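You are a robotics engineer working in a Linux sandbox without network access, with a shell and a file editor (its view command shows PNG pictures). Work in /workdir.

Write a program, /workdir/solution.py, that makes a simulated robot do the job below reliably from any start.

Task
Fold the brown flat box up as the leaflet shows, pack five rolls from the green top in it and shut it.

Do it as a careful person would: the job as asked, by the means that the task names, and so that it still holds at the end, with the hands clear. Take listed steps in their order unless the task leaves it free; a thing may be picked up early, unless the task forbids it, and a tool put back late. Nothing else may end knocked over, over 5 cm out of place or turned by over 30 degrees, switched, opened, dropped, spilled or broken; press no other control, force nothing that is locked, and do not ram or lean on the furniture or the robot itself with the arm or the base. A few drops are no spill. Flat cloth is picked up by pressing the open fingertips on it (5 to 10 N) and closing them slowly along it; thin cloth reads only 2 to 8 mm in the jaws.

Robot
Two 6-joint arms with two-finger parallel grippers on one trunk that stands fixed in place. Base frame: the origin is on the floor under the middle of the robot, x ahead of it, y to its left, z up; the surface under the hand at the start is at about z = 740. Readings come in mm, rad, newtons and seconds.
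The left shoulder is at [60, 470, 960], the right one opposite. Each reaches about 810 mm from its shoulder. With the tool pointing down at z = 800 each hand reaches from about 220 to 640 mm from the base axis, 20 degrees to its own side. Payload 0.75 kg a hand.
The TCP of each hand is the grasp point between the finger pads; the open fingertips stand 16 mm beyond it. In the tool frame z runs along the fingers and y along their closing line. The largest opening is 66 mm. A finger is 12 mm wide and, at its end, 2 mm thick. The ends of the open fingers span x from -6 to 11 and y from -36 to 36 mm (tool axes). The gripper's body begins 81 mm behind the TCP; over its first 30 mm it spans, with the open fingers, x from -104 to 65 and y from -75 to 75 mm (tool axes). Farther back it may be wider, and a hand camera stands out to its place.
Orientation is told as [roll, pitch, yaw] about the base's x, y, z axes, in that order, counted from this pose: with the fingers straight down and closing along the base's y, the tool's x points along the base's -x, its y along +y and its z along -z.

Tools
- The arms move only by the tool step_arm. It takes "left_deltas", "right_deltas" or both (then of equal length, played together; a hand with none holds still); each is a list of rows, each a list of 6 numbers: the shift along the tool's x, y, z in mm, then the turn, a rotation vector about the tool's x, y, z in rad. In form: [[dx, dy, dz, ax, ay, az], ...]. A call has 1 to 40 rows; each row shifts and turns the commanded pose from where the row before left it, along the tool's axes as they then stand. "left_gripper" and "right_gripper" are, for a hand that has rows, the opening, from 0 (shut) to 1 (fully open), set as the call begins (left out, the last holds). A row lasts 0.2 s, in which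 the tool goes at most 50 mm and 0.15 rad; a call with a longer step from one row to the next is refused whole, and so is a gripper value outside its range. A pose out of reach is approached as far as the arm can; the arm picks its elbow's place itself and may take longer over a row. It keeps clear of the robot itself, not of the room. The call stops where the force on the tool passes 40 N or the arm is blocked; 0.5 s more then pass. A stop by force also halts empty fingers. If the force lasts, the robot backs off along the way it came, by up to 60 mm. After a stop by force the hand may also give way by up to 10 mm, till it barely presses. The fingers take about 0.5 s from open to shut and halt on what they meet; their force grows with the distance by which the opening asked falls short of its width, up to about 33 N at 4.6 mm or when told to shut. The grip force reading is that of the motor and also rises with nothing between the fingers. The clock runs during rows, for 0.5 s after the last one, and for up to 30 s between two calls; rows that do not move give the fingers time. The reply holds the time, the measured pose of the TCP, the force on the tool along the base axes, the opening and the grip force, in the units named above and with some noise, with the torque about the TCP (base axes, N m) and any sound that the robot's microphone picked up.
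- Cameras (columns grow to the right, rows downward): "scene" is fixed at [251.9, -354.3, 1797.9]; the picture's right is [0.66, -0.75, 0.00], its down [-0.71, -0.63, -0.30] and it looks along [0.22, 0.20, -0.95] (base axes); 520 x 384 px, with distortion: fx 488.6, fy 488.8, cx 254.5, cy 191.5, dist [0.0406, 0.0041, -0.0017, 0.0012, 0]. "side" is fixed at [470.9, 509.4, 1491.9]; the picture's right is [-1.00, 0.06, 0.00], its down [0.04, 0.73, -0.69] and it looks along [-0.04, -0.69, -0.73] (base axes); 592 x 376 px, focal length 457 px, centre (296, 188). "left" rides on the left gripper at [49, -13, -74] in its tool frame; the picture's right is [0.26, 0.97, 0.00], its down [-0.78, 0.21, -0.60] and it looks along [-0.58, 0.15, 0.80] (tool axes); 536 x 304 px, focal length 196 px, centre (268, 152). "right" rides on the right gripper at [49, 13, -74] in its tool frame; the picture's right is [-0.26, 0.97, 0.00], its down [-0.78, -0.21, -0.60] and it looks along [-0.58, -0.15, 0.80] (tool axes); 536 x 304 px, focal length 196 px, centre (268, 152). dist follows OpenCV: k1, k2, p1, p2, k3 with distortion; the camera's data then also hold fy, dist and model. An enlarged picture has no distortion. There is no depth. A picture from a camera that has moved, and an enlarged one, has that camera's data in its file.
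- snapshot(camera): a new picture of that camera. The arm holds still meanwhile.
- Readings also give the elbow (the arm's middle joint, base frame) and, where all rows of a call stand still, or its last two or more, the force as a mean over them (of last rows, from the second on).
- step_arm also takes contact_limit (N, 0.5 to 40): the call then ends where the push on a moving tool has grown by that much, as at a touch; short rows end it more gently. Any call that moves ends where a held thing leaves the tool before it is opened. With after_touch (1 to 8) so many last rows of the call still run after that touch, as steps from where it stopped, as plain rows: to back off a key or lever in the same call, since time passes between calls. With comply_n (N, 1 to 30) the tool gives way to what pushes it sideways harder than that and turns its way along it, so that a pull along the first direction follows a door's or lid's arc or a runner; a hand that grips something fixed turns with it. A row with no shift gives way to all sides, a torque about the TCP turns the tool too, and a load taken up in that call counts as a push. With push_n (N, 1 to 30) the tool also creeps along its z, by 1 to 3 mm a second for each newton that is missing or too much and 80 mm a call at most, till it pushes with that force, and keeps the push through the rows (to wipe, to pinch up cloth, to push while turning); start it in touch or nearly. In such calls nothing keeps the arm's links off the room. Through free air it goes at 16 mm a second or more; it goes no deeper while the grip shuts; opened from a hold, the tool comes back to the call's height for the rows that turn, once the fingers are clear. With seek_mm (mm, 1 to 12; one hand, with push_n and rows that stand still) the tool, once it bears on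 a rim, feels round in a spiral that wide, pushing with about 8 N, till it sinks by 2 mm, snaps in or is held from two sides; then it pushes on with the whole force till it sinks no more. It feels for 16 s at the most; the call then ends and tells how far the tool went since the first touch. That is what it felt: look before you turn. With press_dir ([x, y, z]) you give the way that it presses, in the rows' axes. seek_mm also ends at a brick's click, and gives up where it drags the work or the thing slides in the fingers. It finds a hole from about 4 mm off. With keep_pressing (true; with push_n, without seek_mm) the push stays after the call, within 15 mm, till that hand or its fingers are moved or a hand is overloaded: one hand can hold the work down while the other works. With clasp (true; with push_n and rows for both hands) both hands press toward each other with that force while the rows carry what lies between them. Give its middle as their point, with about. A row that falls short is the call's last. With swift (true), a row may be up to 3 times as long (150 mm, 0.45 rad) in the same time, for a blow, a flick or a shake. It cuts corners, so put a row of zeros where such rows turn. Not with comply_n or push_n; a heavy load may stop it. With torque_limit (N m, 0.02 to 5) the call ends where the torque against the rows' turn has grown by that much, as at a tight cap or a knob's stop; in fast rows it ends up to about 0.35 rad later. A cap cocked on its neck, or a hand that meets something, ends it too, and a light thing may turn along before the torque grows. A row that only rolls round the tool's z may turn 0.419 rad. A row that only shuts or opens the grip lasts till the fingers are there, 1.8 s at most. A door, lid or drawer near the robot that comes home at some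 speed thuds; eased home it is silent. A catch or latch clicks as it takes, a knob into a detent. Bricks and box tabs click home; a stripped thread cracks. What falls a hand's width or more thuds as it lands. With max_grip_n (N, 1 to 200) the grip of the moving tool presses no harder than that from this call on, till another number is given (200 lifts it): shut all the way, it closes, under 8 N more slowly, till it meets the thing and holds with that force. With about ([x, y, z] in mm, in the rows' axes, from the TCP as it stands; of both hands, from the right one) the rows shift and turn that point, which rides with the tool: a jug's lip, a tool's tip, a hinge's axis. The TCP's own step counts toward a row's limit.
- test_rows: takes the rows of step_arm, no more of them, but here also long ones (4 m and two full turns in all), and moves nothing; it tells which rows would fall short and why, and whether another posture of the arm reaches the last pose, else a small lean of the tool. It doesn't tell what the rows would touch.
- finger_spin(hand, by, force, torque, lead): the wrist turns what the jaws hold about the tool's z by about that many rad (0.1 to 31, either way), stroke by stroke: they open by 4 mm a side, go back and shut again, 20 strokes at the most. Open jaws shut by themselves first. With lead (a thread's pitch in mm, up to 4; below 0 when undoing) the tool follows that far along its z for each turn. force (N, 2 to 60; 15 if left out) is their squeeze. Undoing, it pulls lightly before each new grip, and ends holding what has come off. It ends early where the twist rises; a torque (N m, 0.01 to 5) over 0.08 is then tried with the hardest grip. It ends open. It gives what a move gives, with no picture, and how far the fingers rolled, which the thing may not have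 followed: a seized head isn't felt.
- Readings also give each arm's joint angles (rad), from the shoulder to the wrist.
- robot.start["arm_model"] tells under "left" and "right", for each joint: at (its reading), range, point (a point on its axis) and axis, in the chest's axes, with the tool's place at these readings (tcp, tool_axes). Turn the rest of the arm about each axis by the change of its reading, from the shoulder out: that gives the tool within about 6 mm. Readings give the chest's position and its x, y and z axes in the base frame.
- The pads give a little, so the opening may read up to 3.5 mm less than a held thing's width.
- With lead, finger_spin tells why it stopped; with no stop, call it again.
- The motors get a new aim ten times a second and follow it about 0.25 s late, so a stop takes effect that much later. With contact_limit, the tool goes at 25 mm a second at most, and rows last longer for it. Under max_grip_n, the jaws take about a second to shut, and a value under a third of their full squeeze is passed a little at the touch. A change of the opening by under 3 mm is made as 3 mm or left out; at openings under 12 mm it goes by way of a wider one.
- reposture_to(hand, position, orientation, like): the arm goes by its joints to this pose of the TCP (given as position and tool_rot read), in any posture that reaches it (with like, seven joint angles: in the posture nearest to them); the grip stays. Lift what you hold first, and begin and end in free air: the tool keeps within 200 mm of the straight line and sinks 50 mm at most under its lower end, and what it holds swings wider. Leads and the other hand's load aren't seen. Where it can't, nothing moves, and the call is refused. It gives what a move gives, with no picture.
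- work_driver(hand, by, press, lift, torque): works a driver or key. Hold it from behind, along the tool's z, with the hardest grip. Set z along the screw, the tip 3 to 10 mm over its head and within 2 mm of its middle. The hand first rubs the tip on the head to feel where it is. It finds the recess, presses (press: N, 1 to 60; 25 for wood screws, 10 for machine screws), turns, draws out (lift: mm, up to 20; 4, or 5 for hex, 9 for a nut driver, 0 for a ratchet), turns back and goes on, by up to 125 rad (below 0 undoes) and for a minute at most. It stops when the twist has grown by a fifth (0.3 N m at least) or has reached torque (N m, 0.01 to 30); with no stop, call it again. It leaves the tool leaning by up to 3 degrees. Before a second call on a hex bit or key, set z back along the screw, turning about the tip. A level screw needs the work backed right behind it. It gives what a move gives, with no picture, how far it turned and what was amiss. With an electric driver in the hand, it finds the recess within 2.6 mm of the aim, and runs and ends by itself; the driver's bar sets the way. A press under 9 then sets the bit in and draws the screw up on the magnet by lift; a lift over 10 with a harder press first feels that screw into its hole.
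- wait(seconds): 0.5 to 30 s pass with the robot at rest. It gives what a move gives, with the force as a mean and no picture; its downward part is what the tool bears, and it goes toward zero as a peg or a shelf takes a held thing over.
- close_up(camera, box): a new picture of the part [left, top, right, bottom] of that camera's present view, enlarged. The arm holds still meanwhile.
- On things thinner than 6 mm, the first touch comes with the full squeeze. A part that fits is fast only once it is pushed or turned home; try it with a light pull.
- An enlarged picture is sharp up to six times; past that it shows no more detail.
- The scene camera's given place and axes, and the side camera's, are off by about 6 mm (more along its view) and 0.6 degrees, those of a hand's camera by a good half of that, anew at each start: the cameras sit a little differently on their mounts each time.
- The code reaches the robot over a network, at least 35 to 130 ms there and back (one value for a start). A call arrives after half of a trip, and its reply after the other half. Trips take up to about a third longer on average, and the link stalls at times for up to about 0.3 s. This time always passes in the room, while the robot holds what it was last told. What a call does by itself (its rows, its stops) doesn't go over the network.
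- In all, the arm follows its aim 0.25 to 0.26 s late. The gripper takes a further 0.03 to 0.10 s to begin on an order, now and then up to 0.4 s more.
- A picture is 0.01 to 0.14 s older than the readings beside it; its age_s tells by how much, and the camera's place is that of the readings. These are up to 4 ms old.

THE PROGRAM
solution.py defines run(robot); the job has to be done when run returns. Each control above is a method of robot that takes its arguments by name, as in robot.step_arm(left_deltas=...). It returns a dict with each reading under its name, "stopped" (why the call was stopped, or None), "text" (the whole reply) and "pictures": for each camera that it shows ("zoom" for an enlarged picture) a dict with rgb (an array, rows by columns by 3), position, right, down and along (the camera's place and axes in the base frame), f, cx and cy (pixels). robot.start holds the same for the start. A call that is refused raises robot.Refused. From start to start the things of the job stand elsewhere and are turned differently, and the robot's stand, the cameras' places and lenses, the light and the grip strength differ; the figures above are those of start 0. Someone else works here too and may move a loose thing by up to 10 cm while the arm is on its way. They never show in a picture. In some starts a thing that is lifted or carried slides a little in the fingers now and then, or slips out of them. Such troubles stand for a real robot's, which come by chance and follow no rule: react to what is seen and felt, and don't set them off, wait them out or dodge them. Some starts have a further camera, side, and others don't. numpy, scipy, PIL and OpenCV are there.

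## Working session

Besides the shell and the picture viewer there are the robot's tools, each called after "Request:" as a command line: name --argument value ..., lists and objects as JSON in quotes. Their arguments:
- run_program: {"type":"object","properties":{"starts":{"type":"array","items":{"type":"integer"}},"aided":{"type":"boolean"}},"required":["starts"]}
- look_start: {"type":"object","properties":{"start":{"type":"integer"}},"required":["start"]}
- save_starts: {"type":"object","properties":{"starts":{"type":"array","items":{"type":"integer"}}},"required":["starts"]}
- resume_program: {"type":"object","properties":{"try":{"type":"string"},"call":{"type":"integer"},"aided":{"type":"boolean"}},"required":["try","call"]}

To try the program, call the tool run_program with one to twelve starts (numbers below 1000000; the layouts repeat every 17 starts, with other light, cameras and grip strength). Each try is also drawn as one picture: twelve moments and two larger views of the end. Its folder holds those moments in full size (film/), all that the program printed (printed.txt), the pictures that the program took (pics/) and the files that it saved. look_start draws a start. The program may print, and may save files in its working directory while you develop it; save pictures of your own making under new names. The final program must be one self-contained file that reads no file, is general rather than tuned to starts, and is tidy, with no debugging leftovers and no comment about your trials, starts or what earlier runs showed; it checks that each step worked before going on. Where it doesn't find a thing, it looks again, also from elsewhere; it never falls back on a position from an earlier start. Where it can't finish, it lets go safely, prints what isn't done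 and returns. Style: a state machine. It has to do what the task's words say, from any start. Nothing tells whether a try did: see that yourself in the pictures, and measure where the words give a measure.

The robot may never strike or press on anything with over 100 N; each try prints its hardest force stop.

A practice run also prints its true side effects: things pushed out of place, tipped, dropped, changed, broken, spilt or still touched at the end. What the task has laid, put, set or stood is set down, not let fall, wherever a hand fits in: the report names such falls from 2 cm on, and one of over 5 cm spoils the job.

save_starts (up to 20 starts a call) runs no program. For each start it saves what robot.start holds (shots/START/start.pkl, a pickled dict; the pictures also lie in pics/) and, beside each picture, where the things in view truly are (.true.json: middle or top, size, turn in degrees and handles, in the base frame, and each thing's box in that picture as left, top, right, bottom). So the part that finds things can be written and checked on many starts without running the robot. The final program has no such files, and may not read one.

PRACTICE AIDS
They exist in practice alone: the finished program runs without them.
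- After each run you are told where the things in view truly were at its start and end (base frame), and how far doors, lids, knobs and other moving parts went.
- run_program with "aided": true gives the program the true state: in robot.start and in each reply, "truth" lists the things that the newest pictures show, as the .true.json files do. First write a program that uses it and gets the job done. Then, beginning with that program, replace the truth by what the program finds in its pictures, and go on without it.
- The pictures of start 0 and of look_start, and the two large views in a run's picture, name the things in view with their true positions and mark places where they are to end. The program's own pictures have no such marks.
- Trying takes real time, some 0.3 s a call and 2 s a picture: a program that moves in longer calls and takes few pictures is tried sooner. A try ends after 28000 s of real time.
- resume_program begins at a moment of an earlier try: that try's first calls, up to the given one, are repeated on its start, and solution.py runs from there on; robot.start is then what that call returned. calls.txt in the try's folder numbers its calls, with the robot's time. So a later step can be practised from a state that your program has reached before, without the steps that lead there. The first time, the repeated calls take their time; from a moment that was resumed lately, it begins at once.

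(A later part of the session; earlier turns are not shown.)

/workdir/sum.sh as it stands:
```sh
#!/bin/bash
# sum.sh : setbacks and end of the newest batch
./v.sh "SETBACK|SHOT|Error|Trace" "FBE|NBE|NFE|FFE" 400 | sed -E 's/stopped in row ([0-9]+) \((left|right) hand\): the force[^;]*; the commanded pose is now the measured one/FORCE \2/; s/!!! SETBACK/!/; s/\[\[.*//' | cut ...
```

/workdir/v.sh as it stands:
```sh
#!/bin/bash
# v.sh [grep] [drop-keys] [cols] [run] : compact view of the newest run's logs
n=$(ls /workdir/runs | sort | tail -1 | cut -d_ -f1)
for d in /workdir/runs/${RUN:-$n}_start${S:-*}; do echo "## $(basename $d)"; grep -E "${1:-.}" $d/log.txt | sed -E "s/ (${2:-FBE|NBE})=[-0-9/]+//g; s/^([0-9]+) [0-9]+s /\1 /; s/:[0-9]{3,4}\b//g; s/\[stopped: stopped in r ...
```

Request:
run_program --starts '[221,222,223,224,225,226,227,228,229,230]' --aided true

```text
start 221: the program ran to its end; ended at 1419 s after 875 calls; force stops 0; side effects: none; picture: runs/123_start221/film.png
truly, at the start (base frame, mm): brown flat box middle [449.0, -232.0, 741.0], turned -158.0 degrees; roll middle [477.0, 123.0, 750.0], turned 84.0 degrees; brown flat box inside top [449.0, -234.0, 743.0], turned -158.0 degrees; roll middle [327.0, 9.0, 750.0], turned -101.0 degrees; roll middle [566.0, 120.0, 750.0], turned 94.0 degrees; roll middle [440.0, 27.0, 750.0], turned 35.0 degrees; roll middle [355.0, 140.0, 750.0], turned -27.0 degrees; brown flat box front wall middle [409.0, -132.0, 741.0], turned to -0.0 degrees (shut 90.0, open 0.0); brown flat box right front ear middle [285.0, -182.0, 741.0], turned to -0.0 degrees (shut 90.0, open 0.0); brown flat box right side middle [325.0, -282.0, 741.0], turned to 0.0 degrees (shut 90.0, open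 0.0); brown flat box wall top middle [397.0, -104.0, 741.0], turned to -0.0 degrees (shut 90.0, open 0.0); brown flat box inner wall middle [387.0, -77.0, 741.0], turned to -0.0 degrees (shut 90.0, open 0.0); brown flat box back wall middle [489.0, -333.0, 741.0], turned to -0.0 degrees (shut 90.0, open 0.0); brown flat box right back ear middle [365.0, -382.0, 741.0], turned to 0.0 degrees (shut 90.0, open 0.0); brown flat box left front ear middle [532.0, -83.0, 741.0], turned to -0.0 degrees (shut 90.0, open 0.0); brown flat box left side middle [572.0, -183.0, 741.0], turned to 0.0 degrees (shut 90.0, open 0.0)
truly, at the end (base frame, mm): brown flat box middle [408.0, 65.0, 741.0], turned -180.0 degrees; roll middle [455.0, 101.0, 753.0], turned -65.0 degrees; brown flat box inside top [408.0, 63.0, 743.0], turned -180.0 degrees; roll middle [359.0, 23.0, 753.0], turned 38.0 degrees; roll middle [456.0, 21.0, 753.0], turned 38.0 degrees; roll middle [408.0, 61.0, 753.0], turned 76.0 degrees; roll middle [360.0, 101.0, 753.0], turned -128.0 degrees; brown flat box wall top middle [408.0, 144.0, 795.0], turned to 80.9 degrees (shut 90.0, open 0.0); brown flat box right front ear middle [330.0, 143.0, 768.0], turned to 89.6 degrees (shut 90.0, open 0.0); brown flat box front wall middle [407.0, 147.0, 768.0], turned to 89.5 degrees (shut 90.0, open 0.0); brown flat box inner wall middle [408.0, 140.0, 770.0], turned to 98.2 degrees (shut 90.0, open 0.0); brown flat box lid flap middle [408.0, 135.0, 769.0], turned to 86.3 degrees (shut 90.0, open 0.0); brown flat box left front ear middle [485.0, 144.0, 768.0], turned to 89.6 degrees (shut 90.0, open 0.0); brown flat box right side middle [301.0, 64.0, 768.0], turned to 89.5 degrees (shut 90.0, open 0.0); brown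 flat box right lid wing middle [307.0, 60.0, 772.0], turned to 93.0 degrees (shut 90.0, open 0.0); brown flat box lid middle [408.0, 58.0, 793.0], turned to 93.5 degrees (shut 90.0, open 0.0)
truly, parts that move: brown flat box front wall turns from 90 (shut) to 0 (open) degrees: -0 at the start, -1 to 91.1 on the way, 89.5 at the end; brown flat box right front ear turns from 90 (shut) to 0 (open) degrees: -0 at the start, -12.8 to 168.9 on the way, 89.6 at the end; brown flat box right side turns from 90 (shut) to 0 (open) degrees: 0 at the start, 0 to 140.9 on the way, 89.5 at the end; brown flat box wall top turns from 90 (shut) to 0 (open) degrees: -0 at the start, -0.2 to 98.1 on the way, 80.9 at the end; brown flat box inner wall turns from 90 (shut) to 0 (open) degrees: -0 at the start, -1.2 to 110.4 on the way, 98.2 at the end; brown flat box back wall turns from 90 (shut) to 0 (open) degrees: -0 at the start, -0.3 to 90.5 on the way, 87.7 at the end; brown flat box right back ear turns from 90 (shut) to 0 (open) degrees: 0 at the start, -12.8 to 169.1 on the way, 89.4 at the end; brown flat box left front ear turns from 90 (shut) to 0 (open) degrees: -0 at the start, -5.9 to 169.7 on the way, 89.6 at the end

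start 222: the program ran to its end; ended at 1310 s after 841 calls; force stops 0; side effects: none; picture: runs/123_start222/film.png
truly, at the start (base frame, mm): brown flat box middle [531.0, -317.0, 741.0], turned 179.0 degrees; roll middle [351.0, 13.0, 750.0], turned -102.0 degrees; brown flat box inside top [531.0, -319.0, 743.0], turned 179.0 degrees; roll middle [556.0, 134.0, 750.0], turned 54.0 degrees; roll middle [578.0, -17.0, 750.0], turned 122.0 degrees; roll middle [490.0, -44.0, 750.0], turned -22.0 degrees; roll middle [433.0, 121.0, 750.0], turned -58.0 degrees; brown flat box right side middle [398.0, -314.0, 741.0], turned to 0.0 degrees (shut 90.0, open 0.0); brown flat box right back ear middle [396.0, -422.0, 741.0], turned to 0.0 degrees (shut 90.0, open 0.0); brown flat box right front ear middle [401.0, -207.0, 741.0], turned to -0.0 degrees (shut 90.0, open 0.0); brown flat box back wall middle [529.0, -425.0, 741.0], turned to -0.0 degrees (shut 90.0, open 0.0); brown flat box front wall middle [534.0, -209.0, 741.0], turned to -0.0 degrees (shut 90.0, open 0.0); brown flat box wall top middle [534.0, -179.0, 741.0], turned to -0.0 degrees (shut 90.0, open 0.0); brown flat box right lid wing middle [405.0, -529.0, 741.0], turned to 0.0 degrees (shut 90.0, open 0.0); brown flat box inner wall middle [535.0, -150.0, 741.0], turned to -0.0 degrees (shut 90.0, open 0.0); brown flat box lid middle [527.0, -528.0, 741.0], turned to 0.0 degrees (shut 90.0, open 0.0)
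truly, at the end (base frame, mm): brown flat box middle [405.0, 66.0, 741.0], turned 180.0 degrees; roll middle [409.0, 61.0, 753.0], turned 87.0 degrees; brown flat box inside top [405.0, 64.0, 743.0], turned 180.0 degrees; roll middle [360.0, 108.0, 753.0], turned -118.0 degrees; roll middle [359.0, 22.0, 753.0], turned -134.0 degrees; roll middle [455.0, 23.0, 753.0], turned 111.0 degrees; roll middle [457.0, 103.0, 753.0], turned 15.0 degrees; hinge pin middle [439.0, 572.0, 759.0], turned -90.0 degrees; hinge pin middle [477.0, 572.0, 759.0], turned -90.0 degrees; hinge pin middle [515.0, 572.0, 759.0], turned -90.0 degrees; pin rest middle [495.0, 575.0, 750.0], turned -90.0 degrees; brown flat box wall top middle [405.0, 144.0, 795.0], turned to 81.2 degrees (shut 90.0, open 0.0); brown flat box right front ear middle [328.0, 144.0, 768.0], turned to 89.6 degrees (shut 90.0, open 0.0); hinge pin middle [553.0, 572.0, 759.0], turned -90.0 degrees; brown flat box front wall middle [405.0, 147.0, 768.0], turned to 89.5 degrees (shut 90.0, open 0.0); brown flat box inner wall middle [405.0, 140.0, 769.0], turned to 97.9 degrees (shut 90.0, open 0.0)
truly, parts that move: brown flat box right side turns from 90 (shut) to 0 (open) degrees: 0 at the start, 0 to 141.5 on the way, 89.7 at the end; brown flat box right back ear turns from 90 (shut) to 0 (open) degrees: 0 at the start, -14.2 to 170.1 on the way, 89.5 at the end; brown flat box right front ear turns from 90 (shut) to 0 (open) degrees: -0 at the start, -14.2 to 167.2 on the way, 89.6 at the end; brown flat box back wall turns from 90 (shut) to 0 (open) degrees: -0 at the start, -0.3 to 90.5 on the way, 87.6 at the end; brown flat box front wall turns from 90 (shut) to 0 (open) degrees: -0 at the start, -0.2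 to 90.8 on the way, 89.5 at the end; brown flat box wall top turns from 90 (shut) to 0 (open) degrees: -0 at the start, -0 to 98.1 on the way, 81.2 at the end; brown flat box right lid wing turns from 90 (shut) to 0 (open) degrees: 0 at the start, 0 to 162.6 on the way, 88.1 at the end; brown flat box inner wall turns from 90 (shut) to 0 (open) degrees: -0 at the start, -1.3 to 109.8 on the way, 97.9 at the end

start 223: the program ran to its end; ended at 1335 s after 872 calls; force stops 0; side effects: none; picture: runs/123_start223/film.png
truly, at the start (base frame, mm): brown flat box middle [435.0, -249.0, 741.0], turned 179.0 degrees; roll middle [347.0, 76.0, 750.0], turned -33.0 degrees; brown flat box inside top [435.0, -250.0, 743.0], turned 179.0 degrees; roll middle [310.0, -24.0, 750.0], turned -65.0 degrees; roll middle [440.0, -20.0, 750.0], turned 10.0 degrees; roll middle [447.0, 82.0, 750.0], turned 29.0 degrees; roll middle [556.0, 22.0, 750.0], turned 82.0 degrees; brown flat box front wall middle [437.0, -140.0, 741.0], turned to -0.0 degrees (shut 90.0, open 0.0); brown flat box right front ear middle [304.0, -139.0, 741.0], turned to -0.0 degrees (shut 90.0, open 0.0); brown flat box right side middle [302.0, -246.0, 741.0], turned to 0.0 degrees (shut 90.0, open 0.0); brown flat box wall top middle [438.0, -110.0, 741.0], turned to -0.0 degrees (shut 90.0, open 0.0); brown flat box inner wall middle [438.0, -81.0, 741.0], turned to -0.0 degrees (shut 90.0, open 0.0); brown flat box back wall middle [433.0, -357.0, 741.0], turned to -0.0 degrees (shut 90.0, open 0.0); brown flat box right back ear middle [300.0, -354.0, 741.0], turned to 0.0 degrees (shut 90.0, open 0.0); brown flat box left front ear middle [570.0, -143.0, 741.0],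 turned to -0.0 degrees (shut 90.0, open 0.0); brown flat box left side middle [569.0, -251.0, 741.0], turned to 0.0 degrees (shut 90.0, open 0.0)
truly, at the end (base frame, mm): brown flat box middle [400.0, 65.0, 741.0], turned -180.0 degrees; roll middle [447.0, 23.0, 753.0], turned -16.0 degrees; brown flat box inside top [400.0, 64.0, 743.0], turned -180.0 degrees; roll middle [349.0, 22.0, 753.0], turned -65.0 degrees; roll middle [352.0, 101.0, 753.0], turned -26.0 degrees; roll middle [400.0, 62.0, 753.0], turned -7.0 degrees; hinge pin middle [388.0, 522.0, 759.0], turned -90.0 degrees; hinge pin middle [426.0, 522.0, 759.0], turned -90.0 degrees; hinge pin middle [464.0, 522.0, 759.0], turned -90.0 degrees; pin rest middle [445.0, 525.0, 750.0], turned -90.0 degrees; hinge pin middle [502.0, 522.0, 759.0], turned -90.0 degrees; brown flat box wall top middle [399.0, 144.0, 795.0], turned to 82.1 degrees (shut 90.0, open 0.0); brown flat box right front ear middle [322.0, 143.0, 768.0], turned to 89.6 degrees (shut 90.0, open 0.0); brown flat box front wall middle [399.0, 147.0, 768.0], turned to 89.5 degrees (shut 90.0, open 0.0); brown flat box inner wall middle [399.0, 140.0, 769.0], turned to 97.1 degrees (shut 90.0, open 0.0); brown flat box lid flap middle [399.0, 136.0, 768.0], turned to 87.1 degrees (shut 90.0, open 0.0)
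truly, parts that move: brown flat box front wall turns from 90 (shut) to 0 (open) degrees: -0 at the start, -0.2 to 90.5 on the way, 89.5 at the end; brown flat box right front ear turns from 90 (shut) to 0 (open) degrees: -0 at the start, -15 to 168.1 on the way, 89.6 at the end; brown flat box right side turns from 90 (shut) to 0 (open) degrees: 0 at the start, 0 to 141.9 on the way, 89.5 at the end; brown flat box wall top turns from 90 (shut) to 0 (open) degrees: -0 at the start, -0.2 to 98.5 on the way, 82.1 at the end; brown flat box inner wall turns from 90 (shut) to 0 (open) degrees: -0 at the start, -0.8 to 111.4 on the way, 97.1 at the end; brown flat box back wall turns from 90 (shut) to 0 (open) degrees: -0 at the start, -0.2 to 90.5 on the way, 88.8 at the end; brown flat box right back ear turns from 90 (shut) to 0 (open) degrees: 0 at the start, -15 to 167.4 on the way, 89.5 at the end; brown flat box left front ear turns from 90 (shut) to 0 (open) degrees: -0 at the start, -15 to 171.3 on the way, 89.6 at the end

start 224: the program ran to its end; ended at 1319 s after 864 calls; force stops 0; side effects: none; picture: runs/123_start224/film.png
truly, at the start (base frame, mm): brown flat box middle [439.0, -175.0, 741.0], turned -178.0 degrees; roll middle [385.0, 89.0, 750.0], turned -90.0 degrees; brown flat box inside top [439.0, -176.0, 743.0], turned -178.0 degrees; roll middle [476.0, 84.0, 750.0], turned 18.0 degrees; roll middle [625.0, 83.0, 750.0], turned 81.0 degrees; roll middle [556.0, 180.0, 750.0], turned 83.0 degrees; roll middle [418.0, 168.0, 750.0], turned -23.0 degrees; brown flat box right side middle [306.0, -179.0, 741.0], turned to 0.0 degrees (shut 90.0, open 0.0); brown flat box right front ear middle [303.0, -71.0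, 741.0], turned to -0.0 degrees (shut 90.0, open 0.0); brown flat box front wall middle [436.0, -66.0, 741.0], turned to -0.0 degrees (shut 90.0, open 0.0); brown flat box wall top middle [435.0, -37.0, 741.0], turned to -0.0 degrees (shut 90.0, open 0.0); brown flat box right back ear middle [309.0, -286.0, 741.0], turned to 0.0 degrees (shut 90.0, open 0.0); brown flat box inner wall middle [434.0, -7.0, 741.0], turned to -0.0 degrees (shut 90.0, open 0.0); brown flat box back wall middle [442.0, -283.0, 741.0], turned to -0.0 degrees (shut 90.0, open 0.0); brown flat box left side middle [572.0, -171.0, 741.0], turned to 0.0 degrees (shut 90.0, open 0.0); brown flat box left front ear middle [568.0, -63.0, 741.0], turned to -0.0 degrees (shut 90.0, open 0.0)
truly, at the end (base frame, mm): brown flat box middle [397.0, 22.0, 741.0], turned 180.0 degrees; roll middle [349.0, 59.0, 753.0], turned -131.0 degrees; brown flat box inside top [397.0, 21.0, 743.0], turned 180.0 degrees; roll middle [446.0, 59.0, 753.0], turned -2.0 degrees; roll middle [348.0, -22.0, 753.0], turned 31.0 degrees; roll middle [446.0, -24.0, 753.0], turned 10.0 degrees; roll middle [397.0, 18.0, 753.0], turned 109.0 degrees; hinge pin middle [439.0, 622.0, 759.0], turned -90.0 degrees; hinge pin middle [477.0, 622.0, 759.0], turned -90.0 degrees; hinge pin middle [515.0, 622.0, 759.0], turned -90.0 degrees; pin rest middle [495.0, 625.0, 750.0], turned -90.0 degrees; brown flat box wall top middle [397.0, 101.0, 795.0], turned to 81.6 degrees (shut 90.0, open 0.0); hinge pin middle [553.0, 622.0, 759.0], turned -90.0 degrees; brown flat box right front ear middle [320.0, 101.0, 768.0], turned to 89.6 degrees (shut 90.0, open 0.0); brown flat box front wall middle [397.0, 104.0, 768.0], turned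 to 89.5 degrees (shut 90.0, open 0.0); brown flat box inner wall middle [397.0, 97.0, 769.0], turned to 97.5 degrees (shut 90.0, open 0.0)
truly, parts that move: brown flat box right side turns from 90 (shut) to 0 (open) degrees: 0 at the start, 0 to 139.8 on the way, 89.5 at the end; brown flat box right front ear turns from 90 (shut) to 0 (open) degrees: -0 at the start, -10.8 to 166.3 on the way, 89.6 at the end; brown flat box front wall turns from 90 (shut) to 0 (open) degrees: -0 at the start, -1.7 to 90.6 on the way, 89.5 at the end; brown flat box wall top turns from 90 (shut) to 0 (open) degrees: -0 at the start, -0.1 to 98.5 on the way, 81.6 at the end; brown flat box right back ear turns from 90 (shut) to 0 (open) degrees: 0 at the start, -10.8 to 168.3 on the way, 89.6 at the end; brown flat box inner wall turns from 90 (shut) to 0 (open) degrees: -0 at the start, -1.4 to 110.2 on the way, 97.5 at the end; brown flat box back wall turns from 90 (shut) to 0 (open) degrees: -0 at the start, -0.3 to 90.5 on the way, 87.5 at the end; brown flat box left side turns from 90 (shut) to 0 (open) degrees: 0 at the start, 0 to 140.7 on the way, 89.1 at the end

start 225: the program ran to its end; ended at 1481 s after 902 calls; force stops 0; side effects: none; picture: runs/123_start225/film.png
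truly, at the start (base frame, mm): brown flat box middle [449.0, -245.0, 741.0], turned -153.0 degrees; roll middle [291.0, 26.0, 750.0], turned -94.0 degrees; brown flat box inside top [449.0, -246.0, 743.0], turned -153.0 degrees; roll middle [322.0, 142.0, 750.0], turned -15.0 degrees; roll middle [461.0, 38.0, 750.0], turned -16.0 degrees; roll middle [487.0, 124.0, 750.0], turned 118.0 degrees; roll middle [460.0, 256.0, 750.0], turned 69.0 degrees; brown flat box front wall middle [399.0, -148.0, 741.0], turned to -0.0 degrees (shut 90.0, open 0.0); brown flat box right front ear middle [281.0, -210.0, 741.0], turned to -0.0 degrees (shut 90.0, open 0.0); brown flat box inner wall middle [372.0, -96.0, 741.0], turned to -0.0 degrees (shut 90.0, open 0.0); brown flat box wall top middle [385.0, -122.0, 741.0], turned to -0.0 degrees (shut 90.0, open 0.0); brown flat box right side middle [330.0, -305.0, 741.0], turned to 0.0 degrees (shut 90.0, open 0.0); brown flat box back wall middle [498.0, -341.0, 741.0], turned to -0.0 degrees (shut 90.0, open 0.0); brown flat box left front ear middle [517.0, -88.0, 741.0], turned to -0.0 degrees (shut 90.0, open 0.0); brown flat box right back ear middle [380.0, -401.0, 741.0], turned to 0.0 degrees (shut 90.0, open 0.0); brown flat box left side middle [567.0, -184.0, 741.0], turned to 0.0 degrees (shut 90.0, open 0.0)
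truly, at the end (base frame, mm): brown flat box middle [407.0, 61.0, 741.0], turned -179.0 degrees; roll middle [454.0, 100.0, 753.0], turned -52.0 degrees; brown flat box inside top [407.0, 60.0, 743.0], turned -179.0 degrees; roll middle [359.0, 17.0, 753.0], turned 70.0 degrees; roll middle [455.0, 21.0, 753.0], turned -59.0 degrees; roll middle [409.0, 58.0, 753.0], turned -35.0 degrees; roll middle [355.0, 97.0, 753.0], turned 11.0 degrees; hinge pin middle [388.0, 672.0, 759.0], turned -90.0 degrees; hinge pin middle [426.0, 672.0, 759.0], turned -90.0 degrees; brown flat box wall top middle [405.0, 140.0, 795.0], turned to 81.5 degrees (shut 90.0, open 0.0); brown flat box right front ear middle [327.0, 138.0, 768.0], turned to 89.6 degrees (shut 90.0, open 0.0); hinge pin middle [464.0, 672.0, 759.0], turned -90.0 degrees; brown flat box front wall middle [405.0, 143.0, 768.0], turned to 89.5 degrees (shut 90.0, open 0.0); pin rest middle [445.0, 675.0, 750.0], turned -90.0 degrees; brown flat box inner wall middle [405.0, 136.0, 769.0], turned to 97.7 degrees (shut 90.0, open 0.0); brown flat box lid flap middle [405.0, 131.0, 766.0], turned to 85.1 degrees (shut 90.0, open 0.0)
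truly, parts that move: brown flat box front wall turns from 90 (shut) to 0 (open) degrees: -0 at the start, -0.2 to 91.6 on the way, 89.5 at the end; brown flat box right front ear turns from 90 (shut) to 0 (open) degrees: -0 at the start, -13.5 to 164.8 on the way, 89.6 at the end; brown flat box inner wall turns from 90 (shut) to 0 (open) degrees: -0 at the start, -1.4 to 109.7 on the way, 97.7 at the end; brown flat box wall top turns from 90 (shut) to 0 (open) degrees: -0 at the start, -0.1 to 98.3 on the way, 81.5 at the end; brown flat box right side turns from 90 (shut) to 0 (open) degrees: 0 at the start, 0 to 141.2 on the way, 89.7 at the end; brown flat box back wall turns from 90 (shut) to 0 (open) degrees: -0 at the start, -0.6 to 90.5 on the way, 87.7 at the end; brown flat box left front ear turns from 90 (shut) to 0 (open) degrees: -0 at the start, -10.4 to 170.7 on the way, 89.6 at the end; brown flat box right back ear turns from 90 (shut) to 0 (open) degrees: 0 at the start, -13.5 to 170 on the way, 89.7 at the end

start 226: the program ran to its end; ended at 166 s after 106 calls; force stops 0; side effects: none; picture: runs/123_start226/film.png
truly, at the start (base frame, mm): brown flat box middle [481.0, -305.0, 741.0], turned -163.0 degrees; roll middle [437.0, -16.0, 750.0], turned 14.0 degrees; brown flat box inside top [481.0, -306.0, 743.0], turned -163.0 degrees; roll middle [361.0, -34.0, 750.0], turned -86.0 degrees; roll middle [390.0, 119.0, 750.0], turned -11.0 degrees; roll middle [506.0, 76.0, 750.0], turned 55.0 degrees; roll middle [592.0, -81.0, 750.0], turned 110.0 degrees; brown flat box right side middle [353.0, -344.0, 741.0], turned to 0.0 degrees (shut 90.0, open 0.0); brown flat box right back ear middle [385.0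, -446.0, 741.0], turned to 0.0 degrees (shut 90.0, open 0.0); brown flat box right front ear middle [322.0, -241.0, 741.0], turned to -0.0 degrees (shut 90.0, open 0.0); brown flat box back wall middle [512.0, -408.0, 741.0], turned to -0.0 degrees (shut 90.0, open 0.0); brown flat box front wall middle [449.0, -201.0, 741.0], turned to -0.0 degrees (shut 90.0, open 0.0); brown flat box wall top middle [440.0, -172.0, 741.0], turned to -0.0 degrees (shut 90.0, open 0.0); brown flat box inner wall middle [431.0, -144.0, 741.0], turned to -0.0 degrees (shut 90.0, open 0.0); brown flat box right lid wing middle [426.0, -546.0, 741.0], turned to 0.0 degrees (shut 90.0, open 0.0); brown flat box lid middle [543.0, -506.0, 741.0], turned to 0.0 degrees (shut 90.0, open 0.0)
truly, at the end (base frame, mm): brown flat box middle [481.0, -305.0, 741.0], turned -163.0 degrees; roll middle [284.0, 210.0, 750.0], turned -13.0 degrees; brown flat box inside top [481.0, -306.0, 743.0], turned -163.0 degrees; roll middle [351.0, 210.0, 750.0], turned 54.0 degrees; roll middle [417.0, 212.0, 750.0], turned 34.0 degrees; roll middle [484.0, 211.0, 750.0], turned -59.0 degrees; roll middle [635.0, -25.0, 750.0], turned 114.0 degrees; hinge pin middle [389.0, 522.0, 759.0], turned -90.0 degrees; hinge pin middle [427.0, 522.0, 759.0], turned -90.0 degrees; brown flat box right lid wing middle [426.0, -546.0, 741.0], turned to 0.0 degrees (shut 90.0, open 0.0); hinge pin middle [465.0, 522.0, 759.0], turned -90.0 degrees; pin rest middle [445.0, 525.0, 750.0], turned -90.0 degrees; brown flat box right back ear middle [385.0, -446.0, 741.0], turned to 0.0 degrees (shut 90.0, open 0.0); hinge pin middle [503.0, 522.0, 759.0], turned -90.0 degrees; brown flat box lid middle [543.0, -506.0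, 741.0], turned to 0.0 degrees (shut 90.0, open 0.0); brown flat box right side middle [353.0, -344.0, 741.0], turned to 0.0 degrees (shut 90.0, open 0.0)
truly, parts that move: brown flat box right side turns from 90 (shut) to 0 (open) degrees: 0 at the start, 0 to 0 on the way, 0 at the end; brown flat box right back ear turns from 90 (shut) to 0 (open) degrees: 0 at the start, 0 to 0 on the way, 0 at the end; brown flat box right front ear turns from 90 (shut) to 0 (open) degrees: -0 at the start, -0 to -0 on the way, -0 at the end; brown flat box back wall turns from 90 (shut) to 0 (open) degrees: -0 at the start, -0 to -0 on the way, -0 at the end; brown flat box front wall turns from 90 (shut) to 0 (open) degrees: -0 at the start, -0 to -0 on the way, -0 at the end; brown flat box wall top turns from 90 (shut) to 0 (open) degrees: -0 at the start, -0 to -0 on the way, -0 at the end; brown flat box inner wall turns from 90 (shut) to 0 (open) degrees: -0 at the start, -0 to -0 on the way, -0 at the end; brown flat box right lid wing turns from 90 (shut) to 0 (open) degrees: 0 at the start, 0 to 0 on the way, 0 at the end

start 227: the program ran to its end; ended at 1312 s after 828 calls; force stops 0; side effects: none; picture: runs/123_start227/film.png
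truly, at the start (base frame, mm): brown flat box middle [450.0, -174.0, 741.0], turned 171.0 degrees; roll middle [397.0, 75.0, 750.0], turned -90.0 degrees; brown flat box inside top [449.0, -176.0, 743.0], turned 171.0 degrees; roll middle [610.0, 74.0, 750.0], turned 110.0 degrees; roll middle [544.0, 189.0, 750.0], turned 81.0 degrees; roll middle [440.0, 222.0, 750.0], turned -47.0 degrees; roll middle [495.0, 76.0, 750.0], turned 17.0 degrees; brown flat box right side middle [318.0, -153.0, 741.0], turned to 0.0 degrees (shut 90.0, open 0.0); brown flat box back wall middle [432.0, -281.0, 741.0], turned to -0.0 degrees (shut 90.0, open 0.0); brown flat box right back ear middle [301.0, -259.0, 741.0], turned to 0.0 degrees (shut 90.0, open 0.0); brown flat box front wall middle [467.0, -68.0, 741.0], turned to -0.0 degrees (shut 90.0, open 0.0); brown flat box right front ear middle [335.0, -47.0, 741.0], turned to -0.0 degrees (shut 90.0, open 0.0); brown flat box wall top middle [472.0, -38.0, 741.0], turned to -0.0 degrees (shut 90.0, open 0.0); brown flat box inner wall middle [476.0, -9.0, 741.0], turned to -0.0 degrees (shut 90.0, open 0.0); brown flat box left side middle [581.0, -196.0, 741.0], turned to 0.0 degrees (shut 90.0, open 0.0); brown flat box lid middle [416.0, -383.0, 741.0], turned to -0.0 degrees (shut 90.0, open 0.0)
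truly, at the end (base frame, mm): brown flat box middle [394.0, 44.0, 741.0], turned -179.0 degrees; roll middle [443.0, -3.0, 753.0], turned -27.0 degrees; brown flat box inside top [394.0, 42.0, 743.0], turned -179.0 degrees; roll middle [441.0, 80.0, 753.0], turned -107.0 degrees; roll middle [345.0, 79.0, 753.0], turned 57.0 degrees; roll middle [347.0, 0.0, 753.0], turned 16.0 degrees; roll middle [395.0, 39.0, 753.0], turned -17.0 degrees; hinge pin middle [439.0, 622.0, 759.0], turned -90.0 degrees; hinge pin middle [477.0, 622.0, 759.0], turned -90.0 degrees; hinge pin middle [515.0, 622.0, 759.0], turned -90.0 degrees; pin rest middle [495.0, 625.0, 750.0], turned -90.0 degrees; brown flat box wall top middle [393.0, 122.0, 795.0], turned to 82.2 degrees (shut 90.0, open 0.0); brown flat box right front ear middle [315.0, 121.0, 768.0], turned to 89.6 degrees (shut 90.0, open 0.0); brown flat box front wall middle [393.0, 126.0, 768.0], turned to 89.5 degrees (shut 90.0, open 0.0); brown flat box inner wall middle [393.0, 119.0, 769.0], turned to 96.9 degrees (shut 90.0, open 0.0); hinge pin middle [553.0, 622.0, 759.0], turned -90.0 degrees
truly, parts that move: brown flat box right side turns from 90 (shut) to 0 (open) degrees: 0 at the start, 0 to 141.9 on the way, 89.5 at the end; brown flat box back wall turns from 90 (shut) to 0 (open) degrees: -0 at the start, -0.3 to 90.5 on the way, 87.7 at the end; brown flat box right back ear turns from 90 (shut) to 0 (open) degrees: 0 at the start, -15.2 to 171.4 on the way, 89.7 at the end; brown flat box front wall turns from 90 (shut) to 0 (open) degrees: -0 at the start, -0.2 to 92.6 on the way, 89.5 at the end; brown flat box right front ear turns from 90 (shut) to 0 (open) degrees: -0 at the start, -15.3 to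 168.7 on the way, 89.6 at the end; brown flat box wall top turns from 90 (shut) to 0 (open) degrees: -0 at the start, -0 to 98.4 on the way, 82.2 at the end; brown flat box inner wall turns from 90 (shut) to 0 (open) degrees: -0 at the start, -1.3 to 110.6 on the way, 96.9 at the end; brown flat box left side turns from 90 (shut) to 0 (open) degrees: 0 at the start, 0 to 138.3 on the way, 89.5 at the end

start 228: the program ran to its end; ended at 1416 s after 890 calls; force stops 0; side effects: none; picture: runs/123_start228/film.png
truly, at the start (base frame, mm): brown flat box middle [447.0, -117.0, 741.0], turned 138.0 degrees; roll middle [539.0, 266.0, 750.0], turned 88.0 degrees; brown flat box inside top [446.0, -119.0, 743.0], turned 138.0 degrees; roll middle [321.0, 251.0, 750.0], turned -20.0 degrees; roll middle [431.0, 160.0, 750.0], turned -4.0 degrees; roll middle [559.0, 164.0, 750.0], turned 111.0 degrees; roll middle [328.0, 173.0, 750.0], turned -90.0 degrees; brown flat box right back ear middle [276.0, -108.0, 741.0], turned to 0.0 degrees (shut 90.0, open 0.0); brown flat box right side middle [349.0, -28.0, 741.0], turned to 0.0 degrees (shut 90.0, open 0.0); brown flat box right lid wing middle [212.0, -194.0, 741.0], turned to 0.0 degrees (shut 90.0, open 0.0); brown flat box back wall middle [374.0, -198.0, 741.0], turned to -0.0 degrees (shut 90.0, open 0.0); brown flat box right front ear middle [421.0, 52.0, 741.0], turned to -0.0 degrees (shut 90.0, open 0.0); brown flat box lid middle [305.0, -274.0, 741.0], turned to -0.0 degrees (shut 90.0, open 0.0); brown flat box front wall middle [520.0, -37.0, 741.0], turned to -0.0 degrees (shut 90.0, open 0.0); brown flat box wall top middle [540.0, -15.0, 741.0], turned to -0.0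 degrees (shut 90.0, open 0.0); brown flat box inner wall middle [560.0, 7.0, 741.0], turned to -0.0 degrees (shut 90.0, open 0.0)
truly, at the end (base frame, mm): brown flat box middle [397.0, 25.0, 741.0], turned -180.0 degrees; roll middle [447.0, -18.0, 753.0], turned 135.0 degrees; brown flat box inside top [397.0, 23.0, 743.0], turned -180.0 degrees; roll middle [351.0, -24.0, 753.0], turned -55.0 degrees; roll middle [447.0, 62.0, 753.0], turned 24.0 degrees; roll middle [350.0, 59.0, 753.0], turned -133.0 degrees; roll middle [397.0, 21.0, 753.0], turned 17.0 degrees; hinge pin middle [427.0, 722.0, 759.0], turned -90.0 degrees; brown flat box wall top middle [397.0, 103.0, 795.0], turned to 82.3 degrees (shut 90.0, open 0.0); brown flat box right front ear middle [320.0, 103.0, 768.0], turned to 89.6 degrees (shut 90.0, open 0.0); hinge pin middle [465.0, 722.0, 759.0], turned -90.0 degrees; brown flat box front wall middle [397.0, 107.0, 768.0], turned to 89.5 degrees (shut 90.0, open 0.0); pin rest middle [445.0, 725.0, 750.0], turned -90.0 degrees; brown flat box inner wall middle [397.0, 100.0, 769.0], turned to 96.9 degrees (shut 90.0, open 0.0); brown flat box lid flap middle [397.0, 95.0, 768.0], turned to 85.8 degrees (shut 90.0, open 0.0); hinge pin middle [503.0, 722.0, 759.0], turned -90.0 degrees
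truly, parts that move: brown flat box right back ear turns from 90 (shut) to 0 (open) degrees: 0 at the start, -2.1 to 167.6 on the way, 89.5 at the end; brown flat box right side turns from 90 (shut) to 0 (open) degrees: 0 at the start, 0 to 135.3 on the way, 89.7 at the end; brown flat box right lid wing turns from 90 (shut) to 0 (open) degrees: 0 at the start, 0 to 166.3 on the way, 94.3 at the end; brown flat box back wall turns from 90 (shut) to 0 (open) degrees: -0 at the start, -0.3 to 90.5 on the way, 87.7 at the end; brown flat box right front ear turns from 90 (shut) to 0 (open) degrees: -0 at the start, -2.1 to 168 on the way, 89.6 at the end; brown flat box lid turns from 90 (shut) to 0 (open) degrees: -0 at the start, -1.1 to 94.7 on the way, 94 at the end; brown flat box front wall turns from 90 (shut) to 0 (open) degrees: -0 at the start, -0.6 to 90.6 on the way, 89.5 at the end; brown flat box wall top turns from 90 (shut) to 0 (open) degrees: -0 at the start, -0.1 to 98.2 on the way, 82.3 at the end

start 229: the program ran to its end; ended at 1402 s after 918 calls; force stops 0; side effects: none; picture: runs/123_start229/film.png
truly, at the start (base frame, mm): brown flat box middle [388.0, -252.0, 741.0], turned -178.0 degrees; roll middle [541.0, 21.0, 750.0], turned 78.0 degrees; brown flat box inside top [388.0, -254.0, 743.0], turned -178.0 degrees; roll middle [358.0, 151.0, 750.0], turned -65.0 degrees; roll middle [452.0, 35.0, 750.0], turned -12.0 degrees; roll middle [493.0, 163.0, 750.0], turned 92.0 degrees; roll middle [309.0, 36.0, 750.0], turned -82.0 degrees; brown flat box front wall middle [384.0, -144.0, 741.0], turned to -0.0 degrees (shut 90.0, open 0.0); brown flat box wall top middle [383.0, -114.0, 741.0], turned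 to -0.0 degrees (shut 90.0, open 0.0); brown flat box right front ear middle [251.0, -149.0, 741.0], turned to -0.0 degrees (shut 90.0, open 0.0); brown flat box inner wall middle [382.0, -85.0, 741.0], turned to -0.0 degrees (shut 90.0, open 0.0); brown flat box right side middle [255.0, -257.0, 741.0], turned to 0.0 degrees (shut 90.0, open 0.0); brown flat box left front ear middle [517.0, -140.0, 741.0], turned to -0.0 degrees (shut 90.0, open 0.0); brown flat box left side middle [521.0, -247.0, 741.0], turned to 0.0 degrees (shut 90.0, open 0.0); brown flat box back wall middle [392.0, -360.0, 741.0], turned to -0.0 degrees (shut 90.0, open 0.0); brown flat box right back ear middle [259.0, -364.0, 741.0], turned to 0.0 degrees (shut 90.0, open 0.0)
truly, at the end (base frame, mm): brown flat box middle [388.0, 64.0, 741.0], turned 179.0 degrees; roll middle [339.0, 101.0, 753.0], turned 40.0 degrees; brown flat box inside top [388.0, 63.0, 743.0], turned 179.0 degrees; roll middle [436.0, 19.0, 753.0], turned -111.0 degrees; roll middle [340.0, 23.0, 753.0], turned -114.0 degrees; roll middle [438.0, 100.0, 753.0], turned -143.0 degrees; hinge pin middle [389.0, 572.0, 759.0], turned -90.0 degrees; hinge pin middle [427.0, 572.0, 759.0], turned -90.0 degrees; hinge pin middle [465.0, 572.0, 759.0], turned -90.0 degrees; pin rest middle [445.0, 575.0, 750.0], turned -90.0 degrees; hinge pin middle [503.0, 572.0, 759.0], turned -90.0 degrees; brown flat box wall top middle [389.0, 143.0, 795.0], turned to 81.9 degrees (shut 90.0, open 0.0); brown flat box right front ear middle [312.0, 144.0, 768.0], turned to 89.6 degrees (shut 90.0, open 0.0); brown flat box front wall middle [389.0, 146.0, 768.0], turned to 89.5 degrees (shut 90.0, open 0.0); brown flat box inner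 wall middle [389.0, 139.0, 769.0], turned to 97.3 degrees (shut 90.0, open 0.0); brown flat box lid flap middle [389.0, 134.0, 767.0], turned to 85.4 degrees (shut 90.0, open 0.0)
truly, parts that move: brown flat box front wall turns from 90 (shut) to 0 (open) degrees: -0 at the start, -0.7 to 92.7 on the way, 89.5 at the end; brown flat box wall top turns from 90 (shut) to 0 (open) degrees: -0 at the start, -0.1 to 97.4 on the way, 81.9 at the end; brown flat box right front ear turns from 90 (shut) to 0 (open) degrees: -0 at the start, -15.6 to 170.7 on the way, 89.6 at the end; brown flat box inner wall turns from 90 (shut) to 0 (open) degrees: -0 at the start, -1.3 to 109.6 on the way, 97.3 at the end; brown flat box right side turns from 90 (shut) to 0 (open) degrees: 0 at the start, 0 to 142.1 on the way, 89.7 at the end; brown flat box left front ear turns from 90 (shut) to 0 (open) degrees: -0 at the start, -8.9 to 169 on the way, 89.6 at the end; brown flat box left side turns from 90 (shut) to 0 (open) degrees: 0 at the start, 0 to 139 on the way, 89.7 at the end; brown flat box back wall turns from 90 (shut) to 0 (open) degrees: -0 at the start, -0.2 to 90.5 on the way, 87.3 at the end

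start 230: the program ran to its end; ended at 1403 s after 886 calls; force stops 0; side effects: none; picture: runs/123_start230/film.png
truly, at the start (base frame, mm): brown flat box middle [457.0, -232.0, 741.0], turned 165.0 degrees; roll middle [394.0, 25.0, 750.0], turned 20.0 degrees; brown flat box inside top [457.0, -233.0, 743.0], turned 165.0 degrees; roll middle [327.0, 132.0, 750.0], turned 78.0 degrees; roll middle [534.0, 42.0, 750.0], turned 75.0 degrees; roll middle [297.0, -58.0, 750.0], turned -117.0 degrees; roll middle [289.0, 32.0, 750.0], turned -45.0 degrees; brown flat box right side middle [329.0, -197.0, 741.0], turned to 0.0 degrees (shut 90.0, open 0.0); brown flat box right front ear middle [357.0, -93.0, 741.0], turned to -0.0 degrees (shut 90.0, open 0.0); brown flat box right back ear middle [300.0, -300.0, 741.0], turned to 0.0 degrees (shut 90.0, open 0.0); brown flat box front wall middle [486.0, -127.0, 741.0], turned to -0.0 degrees (shut 90.0, open 0.0); brown flat box back wall middle [428.0, -336.0, 741.0], turned to -0.0 degrees (shut 90.0, open 0.0); brown flat box wall top middle [493.0, -98.0, 741.0], turned to -0.0 degrees (shut 90.0, open 0.0); brown flat box inner wall middle [501.0, -70.0, 741.0], turned to -0.0 degrees (shut 90.0, open 0.0); brown flat box right lid wing middle [282.0, -406.0, 741.0], turned to 0.0 degrees (shut 90.0, open 0.0); brown flat box left side middle [585.0, -267.0, 741.0], turned to 0.0 degrees (shut 90.0, open 0.0)
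truly, at the end (base frame, mm): brown flat box middle [392.0, 64.0, 741.0], turned -179.0 degrees; roll middle [440.0, 101.0, 753.0], turned 39.0 degrees; brown flat box inside top [392.0, 62.0, 743.0], turned -179.0 degrees; roll middle [441.0, 18.0, 753.0], turned 27.0 degrees; roll middle [342.0, 100.0, 753.0], turned -70.0 degrees; roll middle [345.0, 17.0, 753.0], turned -8.0 degrees; roll middle [394.0, 61.0, 753.0], turned -57.0 degrees; hinge pin middle [339.0, 572.0, 759.0], turned -90.0 degrees; hinge pin middle [377.0, 572.0, 759.0], turned -90.0 degrees; hinge pin middle [415.0, 572.0, 759.0], turned -90.0 degrees; pin rest middle [395.0, 575.0, 750.0], turned -90.0 degrees; hinge pin middle [453.0, 572.0, 759.0], turned -90.0 degrees; brown flat box wall top middle [391.0, 143.0, 795.0], turned to 80.7 degrees (shut 90.0, open 0.0); brown flat box right front ear middle [314.0, 141.0, 768.0], turned to 89.6 degrees (shut 90.0, open 0.0); brown flat box front wall middle [391.0, 146.0, 768.0], turned to 89.5 degrees (shut 90.0, open 0.0); brown flat box inner wall middle [391.0, 139.0, 770.0], turned to 98.4 degrees (shut 90.0, open 0.0)
truly, parts that move: brown flat box right side turns from 90 (shut) to 0 (open) degrees: 0 at the start, 0 to 139.5 on the way, 89.6 at the end; brown flat box right front ear turns from 90 (shut) to 0 (open) degrees: -0 at the start, -10 to 164.8 on the way, 89.6 at the end; brown flat box right back ear turns from 90 (shut) to 0 (open) degrees: 0 at the start, -10 to 170.5 on the way, 89.7 at the end; brown flat box front wall turns from 90 (shut) to 0 (open) degrees: -0 at the start, -0.2 to 90.6 on the way, 89.5 at the end; brown flat box back wall turns from 90 (shut) to 0 (open) degrees: -0 at the start, -0.5 to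 90.5 on the way, 87.6 at the end; brown flat box wall top turns from 90 (shut) to 0 (open) degrees: -0 at the start, -0.2 to 98.5 on the way, 80.7 at the end; brown flat box inner wall turns from 90 (shut) to 0 (open) degrees: -0 at the start, -1.5 to 109.4 on the way, 98.4 at the end; brown flat box right lid wing turns from 90 (shut) to 0 (open) degrees: 0 at the start, 0 to 165.5 on the way, 91.6 at the end
```

```bash
cd /workdir; ./sum.sh | cut -c1-200; cat runs/123_start226/printed.txt | head -12 | cut -c1-200; tail -32 runs/123_start226/log.txt | cut -c1-170
```

```text
## 123_start221
! pack the roll is not in the jaws carry <- pack
SHOT end front=90 inner=98 lid=94 NS=90 NW=93 rim=81 tuck=86 box 408 65 0 
## 123_start222
SHOT end front=90 inner=98 rim=81 box 405 66 0 
## 123_start223
SHOT end front=90 inner=97 rim=82 box 400 65 0 
## 123_start224
! lid_flaps the box does not look as expected observe <- look_from <- measure_flap <- fold_flap <- lid_flaps
SHOT end front=90 inner=98 rim=82 box 397 22 0 
## 123_start225
SHOT end front=90 inner=98 rim=82 tuck=85 box 407 61 1 
## 123_start226
! clear a roll cannot be carried to its place carry <- shift_roll <- put_rolls_aside <- clear
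! clear a roll cannot be carried to its place carry <- shift_roll <- put_rolls_aside <- clear
! clear a roll cannot be carried to its place carry <- shift_roll <- put_rolls_aside <- clear
! clear a roll cannot be carried to its place carry <- shift_roll <- put_rolls_aside <- clear
! clear a roll cannot be carried to its place carry <- shift_roll <- put_rolls_aside <- clear
! clear a roll cannot be carried to its place carry <- shift_roll <- put_rolls_aside <- clear
SHOT end  box 481 -305 17 
## 123_start227
SHOT end front=90 inner=97 rim=82 box 394 44 1 
## 123_start228
SHOT end front=90 inner=97 rim=82 tuck=86 box 397 25 0 
## 123_start229
! lid_flaps the box does not look as expected observe <- look_from <- measure_flap <- fold_flap <- lid_flaps
SHOT end front=90 inner=97 rim=82 box 388 64 -1 
## 123_start230
! clear stopped in row 4 (left hand): the held thing left the tool; the commanded pose is now the measured one send <- move <- travel <- carry <- shift_roll <- put_rolls_
SHOT end front=90 inner=98 rim=81 box 392 64 1 
Setback in putting the rolls aside: a roll cannot be carried to its place
Setback in putting the rolls aside: a roll cannot be carried to its place
Setback in putting the rolls aside: a roll cannot be carried to its place
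Setback in putting the rolls aside: a roll cannot be carried to its place
Setback in putting the rolls aside: a roll cannot be carried to its place
Setback in putting the rolls aside: a roll cannot be carried to its place
Not done: putting the rolls aside, folding up the near side, folding up the far side, creasing the front wall's lip, turning in the back ears, turning in the front ears, folding up the front wall, fol
calls 106 setbacks 6
                                                                                                                                                                                                        
76 119s carry:1721 R9 tip 202,200,58 miss 0,-0,-0 w66 g0 F3,0,3 |  box 481 -305 17 
!!! SETBACK clear a roll cannot be carried to its place carry:1717 <- shift_roll:1778 <- put_rolls_aside:1792 <- clear:1816
78 120s let_go:2012 R2 tip 202,200,57 miss -0,-0,-1 w66 g0 F2,1,4 |  box 481 -305 17 
79 122s let_go:2013 R6 tip 161,186,121 miss 1,0,4 w66 g0 F18,6,-3 |  box 481 -305 17 
80 127s park:1268 R22 tip -258,-225,244 miss 0,2,-0 w66 g0 F-4,6,-3 |  box 481 -305 17 
81 SEE scene locate:1298 ok clash 0.01 0.1s box 477 -307 17.1 err [-3.7 -2.1  0.1] 
=== MARK clear.81 real 58
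83 131s list_rolls:1329 L14 tip 180,508,219 miss 0,1,-1 w66 g0 F-11,13,-4 |  box 481 -305 17 
85 135s park:1268 L14 tip 44,757,244 miss -1,-0,0 w66 g0 F7,-5,1 |  box 481 -305 17 
!!! SETBACK clear a roll cannot be carried to its place carry:1717 <- shift_roll:1778 <- put_rolls_aside:1792 <- clear:1816
86 SEE scene locate:1298 ok clash 0.01 0.1s box 477 -307 17.1 err [-3.6 -2.1  0.1] 
=== MARK clear.86 real 62
88 139s list_rolls:1329 L14 tip 180,507,218 miss 1,0,-2 w66 g0 F-11,12,-4 |  box 481 -305 17 
90 142s park:1268 L14 tip 43,756,243 miss -2,-1,-1 w66 g0 F8,-5,1 |  box 481 -305 17 
!!! SETBACK clear a roll cannot be carried to its place carry:1717 <- shift_roll:1778 <- put_rolls_aside:1792 <- clear:1816
91 SEE scene locate:1298 ok clash 0.01 0.1s box 477 -307 17.1 err [-3.6 -2.2  0.1] 
=== MARK clear.91 real 67
93 146s list_rolls:1329 L14 tip 178,506,219 miss -1,-1,-1 w66 g0 F-11,12,-5 |  box 481 -305 17 
95 150s park:1268 L14 tip 44,755,243 miss -0,-2,-1 w66 g0 F8,-5,1 |  box 481 -305 17 
!!! SETBACK clear a roll cannot be carried to its place carry:1717 <- shift_roll:1778 <- put_rolls_aside:1792 <- clear:1816
96 SEE scene locate:1298 ok clash 0.01 0.1s box 477 -307 17.1 err [-3.6 -2.2  0.1] 
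=== MARK clear.96 real 72
98 154s list_rolls:1329 L14 tip 177,507,220 miss -2,1,0 w66 g0 F-12,12,-4 |  box 481 -305 17 
100 158s park:1268 L14 tip 44,757,243 miss -0,-1,-1 w66 g0 F8,-5,2 |  box 481 -305 17 
!!! SETBACK clear a roll cannot be carried to its place carry:1717 <- shift_roll:1778 <- put_rolls_aside:1792 <- clear:1816
101 SEE scene locate:1298 ok clash 0.01 0.1s box 477 -307 17.1 err [-3.7 -2.2  0.1] 
=== MARK clear.101 real 76
103 162s list_rolls:1329 L14 tip 178,506,220 miss -2,-1,-0 w66 g0 F-11,12,-3 |  box 481 -305 17 
105 166s park:1268 L14 tip 44,756,244 miss 0,-2,-0 w66 g0 F7,-5,2 |  box 481 -305 17 
!!! SETBACK clear a roll cannot be carried to its place carry:1717 <- shift_roll:1778 <- put_rolls_aside:1792 <- clear:1816
SHOT end  box 481 -305 17 [[284.0, 210.0, 750.0, 0.0], [351.0, 210.0, 750.0, 0.0], [417.0, 212.0, 750.0, 0.0], [484.0, 211.0, 750.0, 0.0], [635.0, -25.0, 750.0, 0.0]]
END real 80 offsets [ 0.1 -0.1  0.1  0.9 -0.  -0. ] [-0.  -0.   0.2 -1.1  0.6 -2.5]
```

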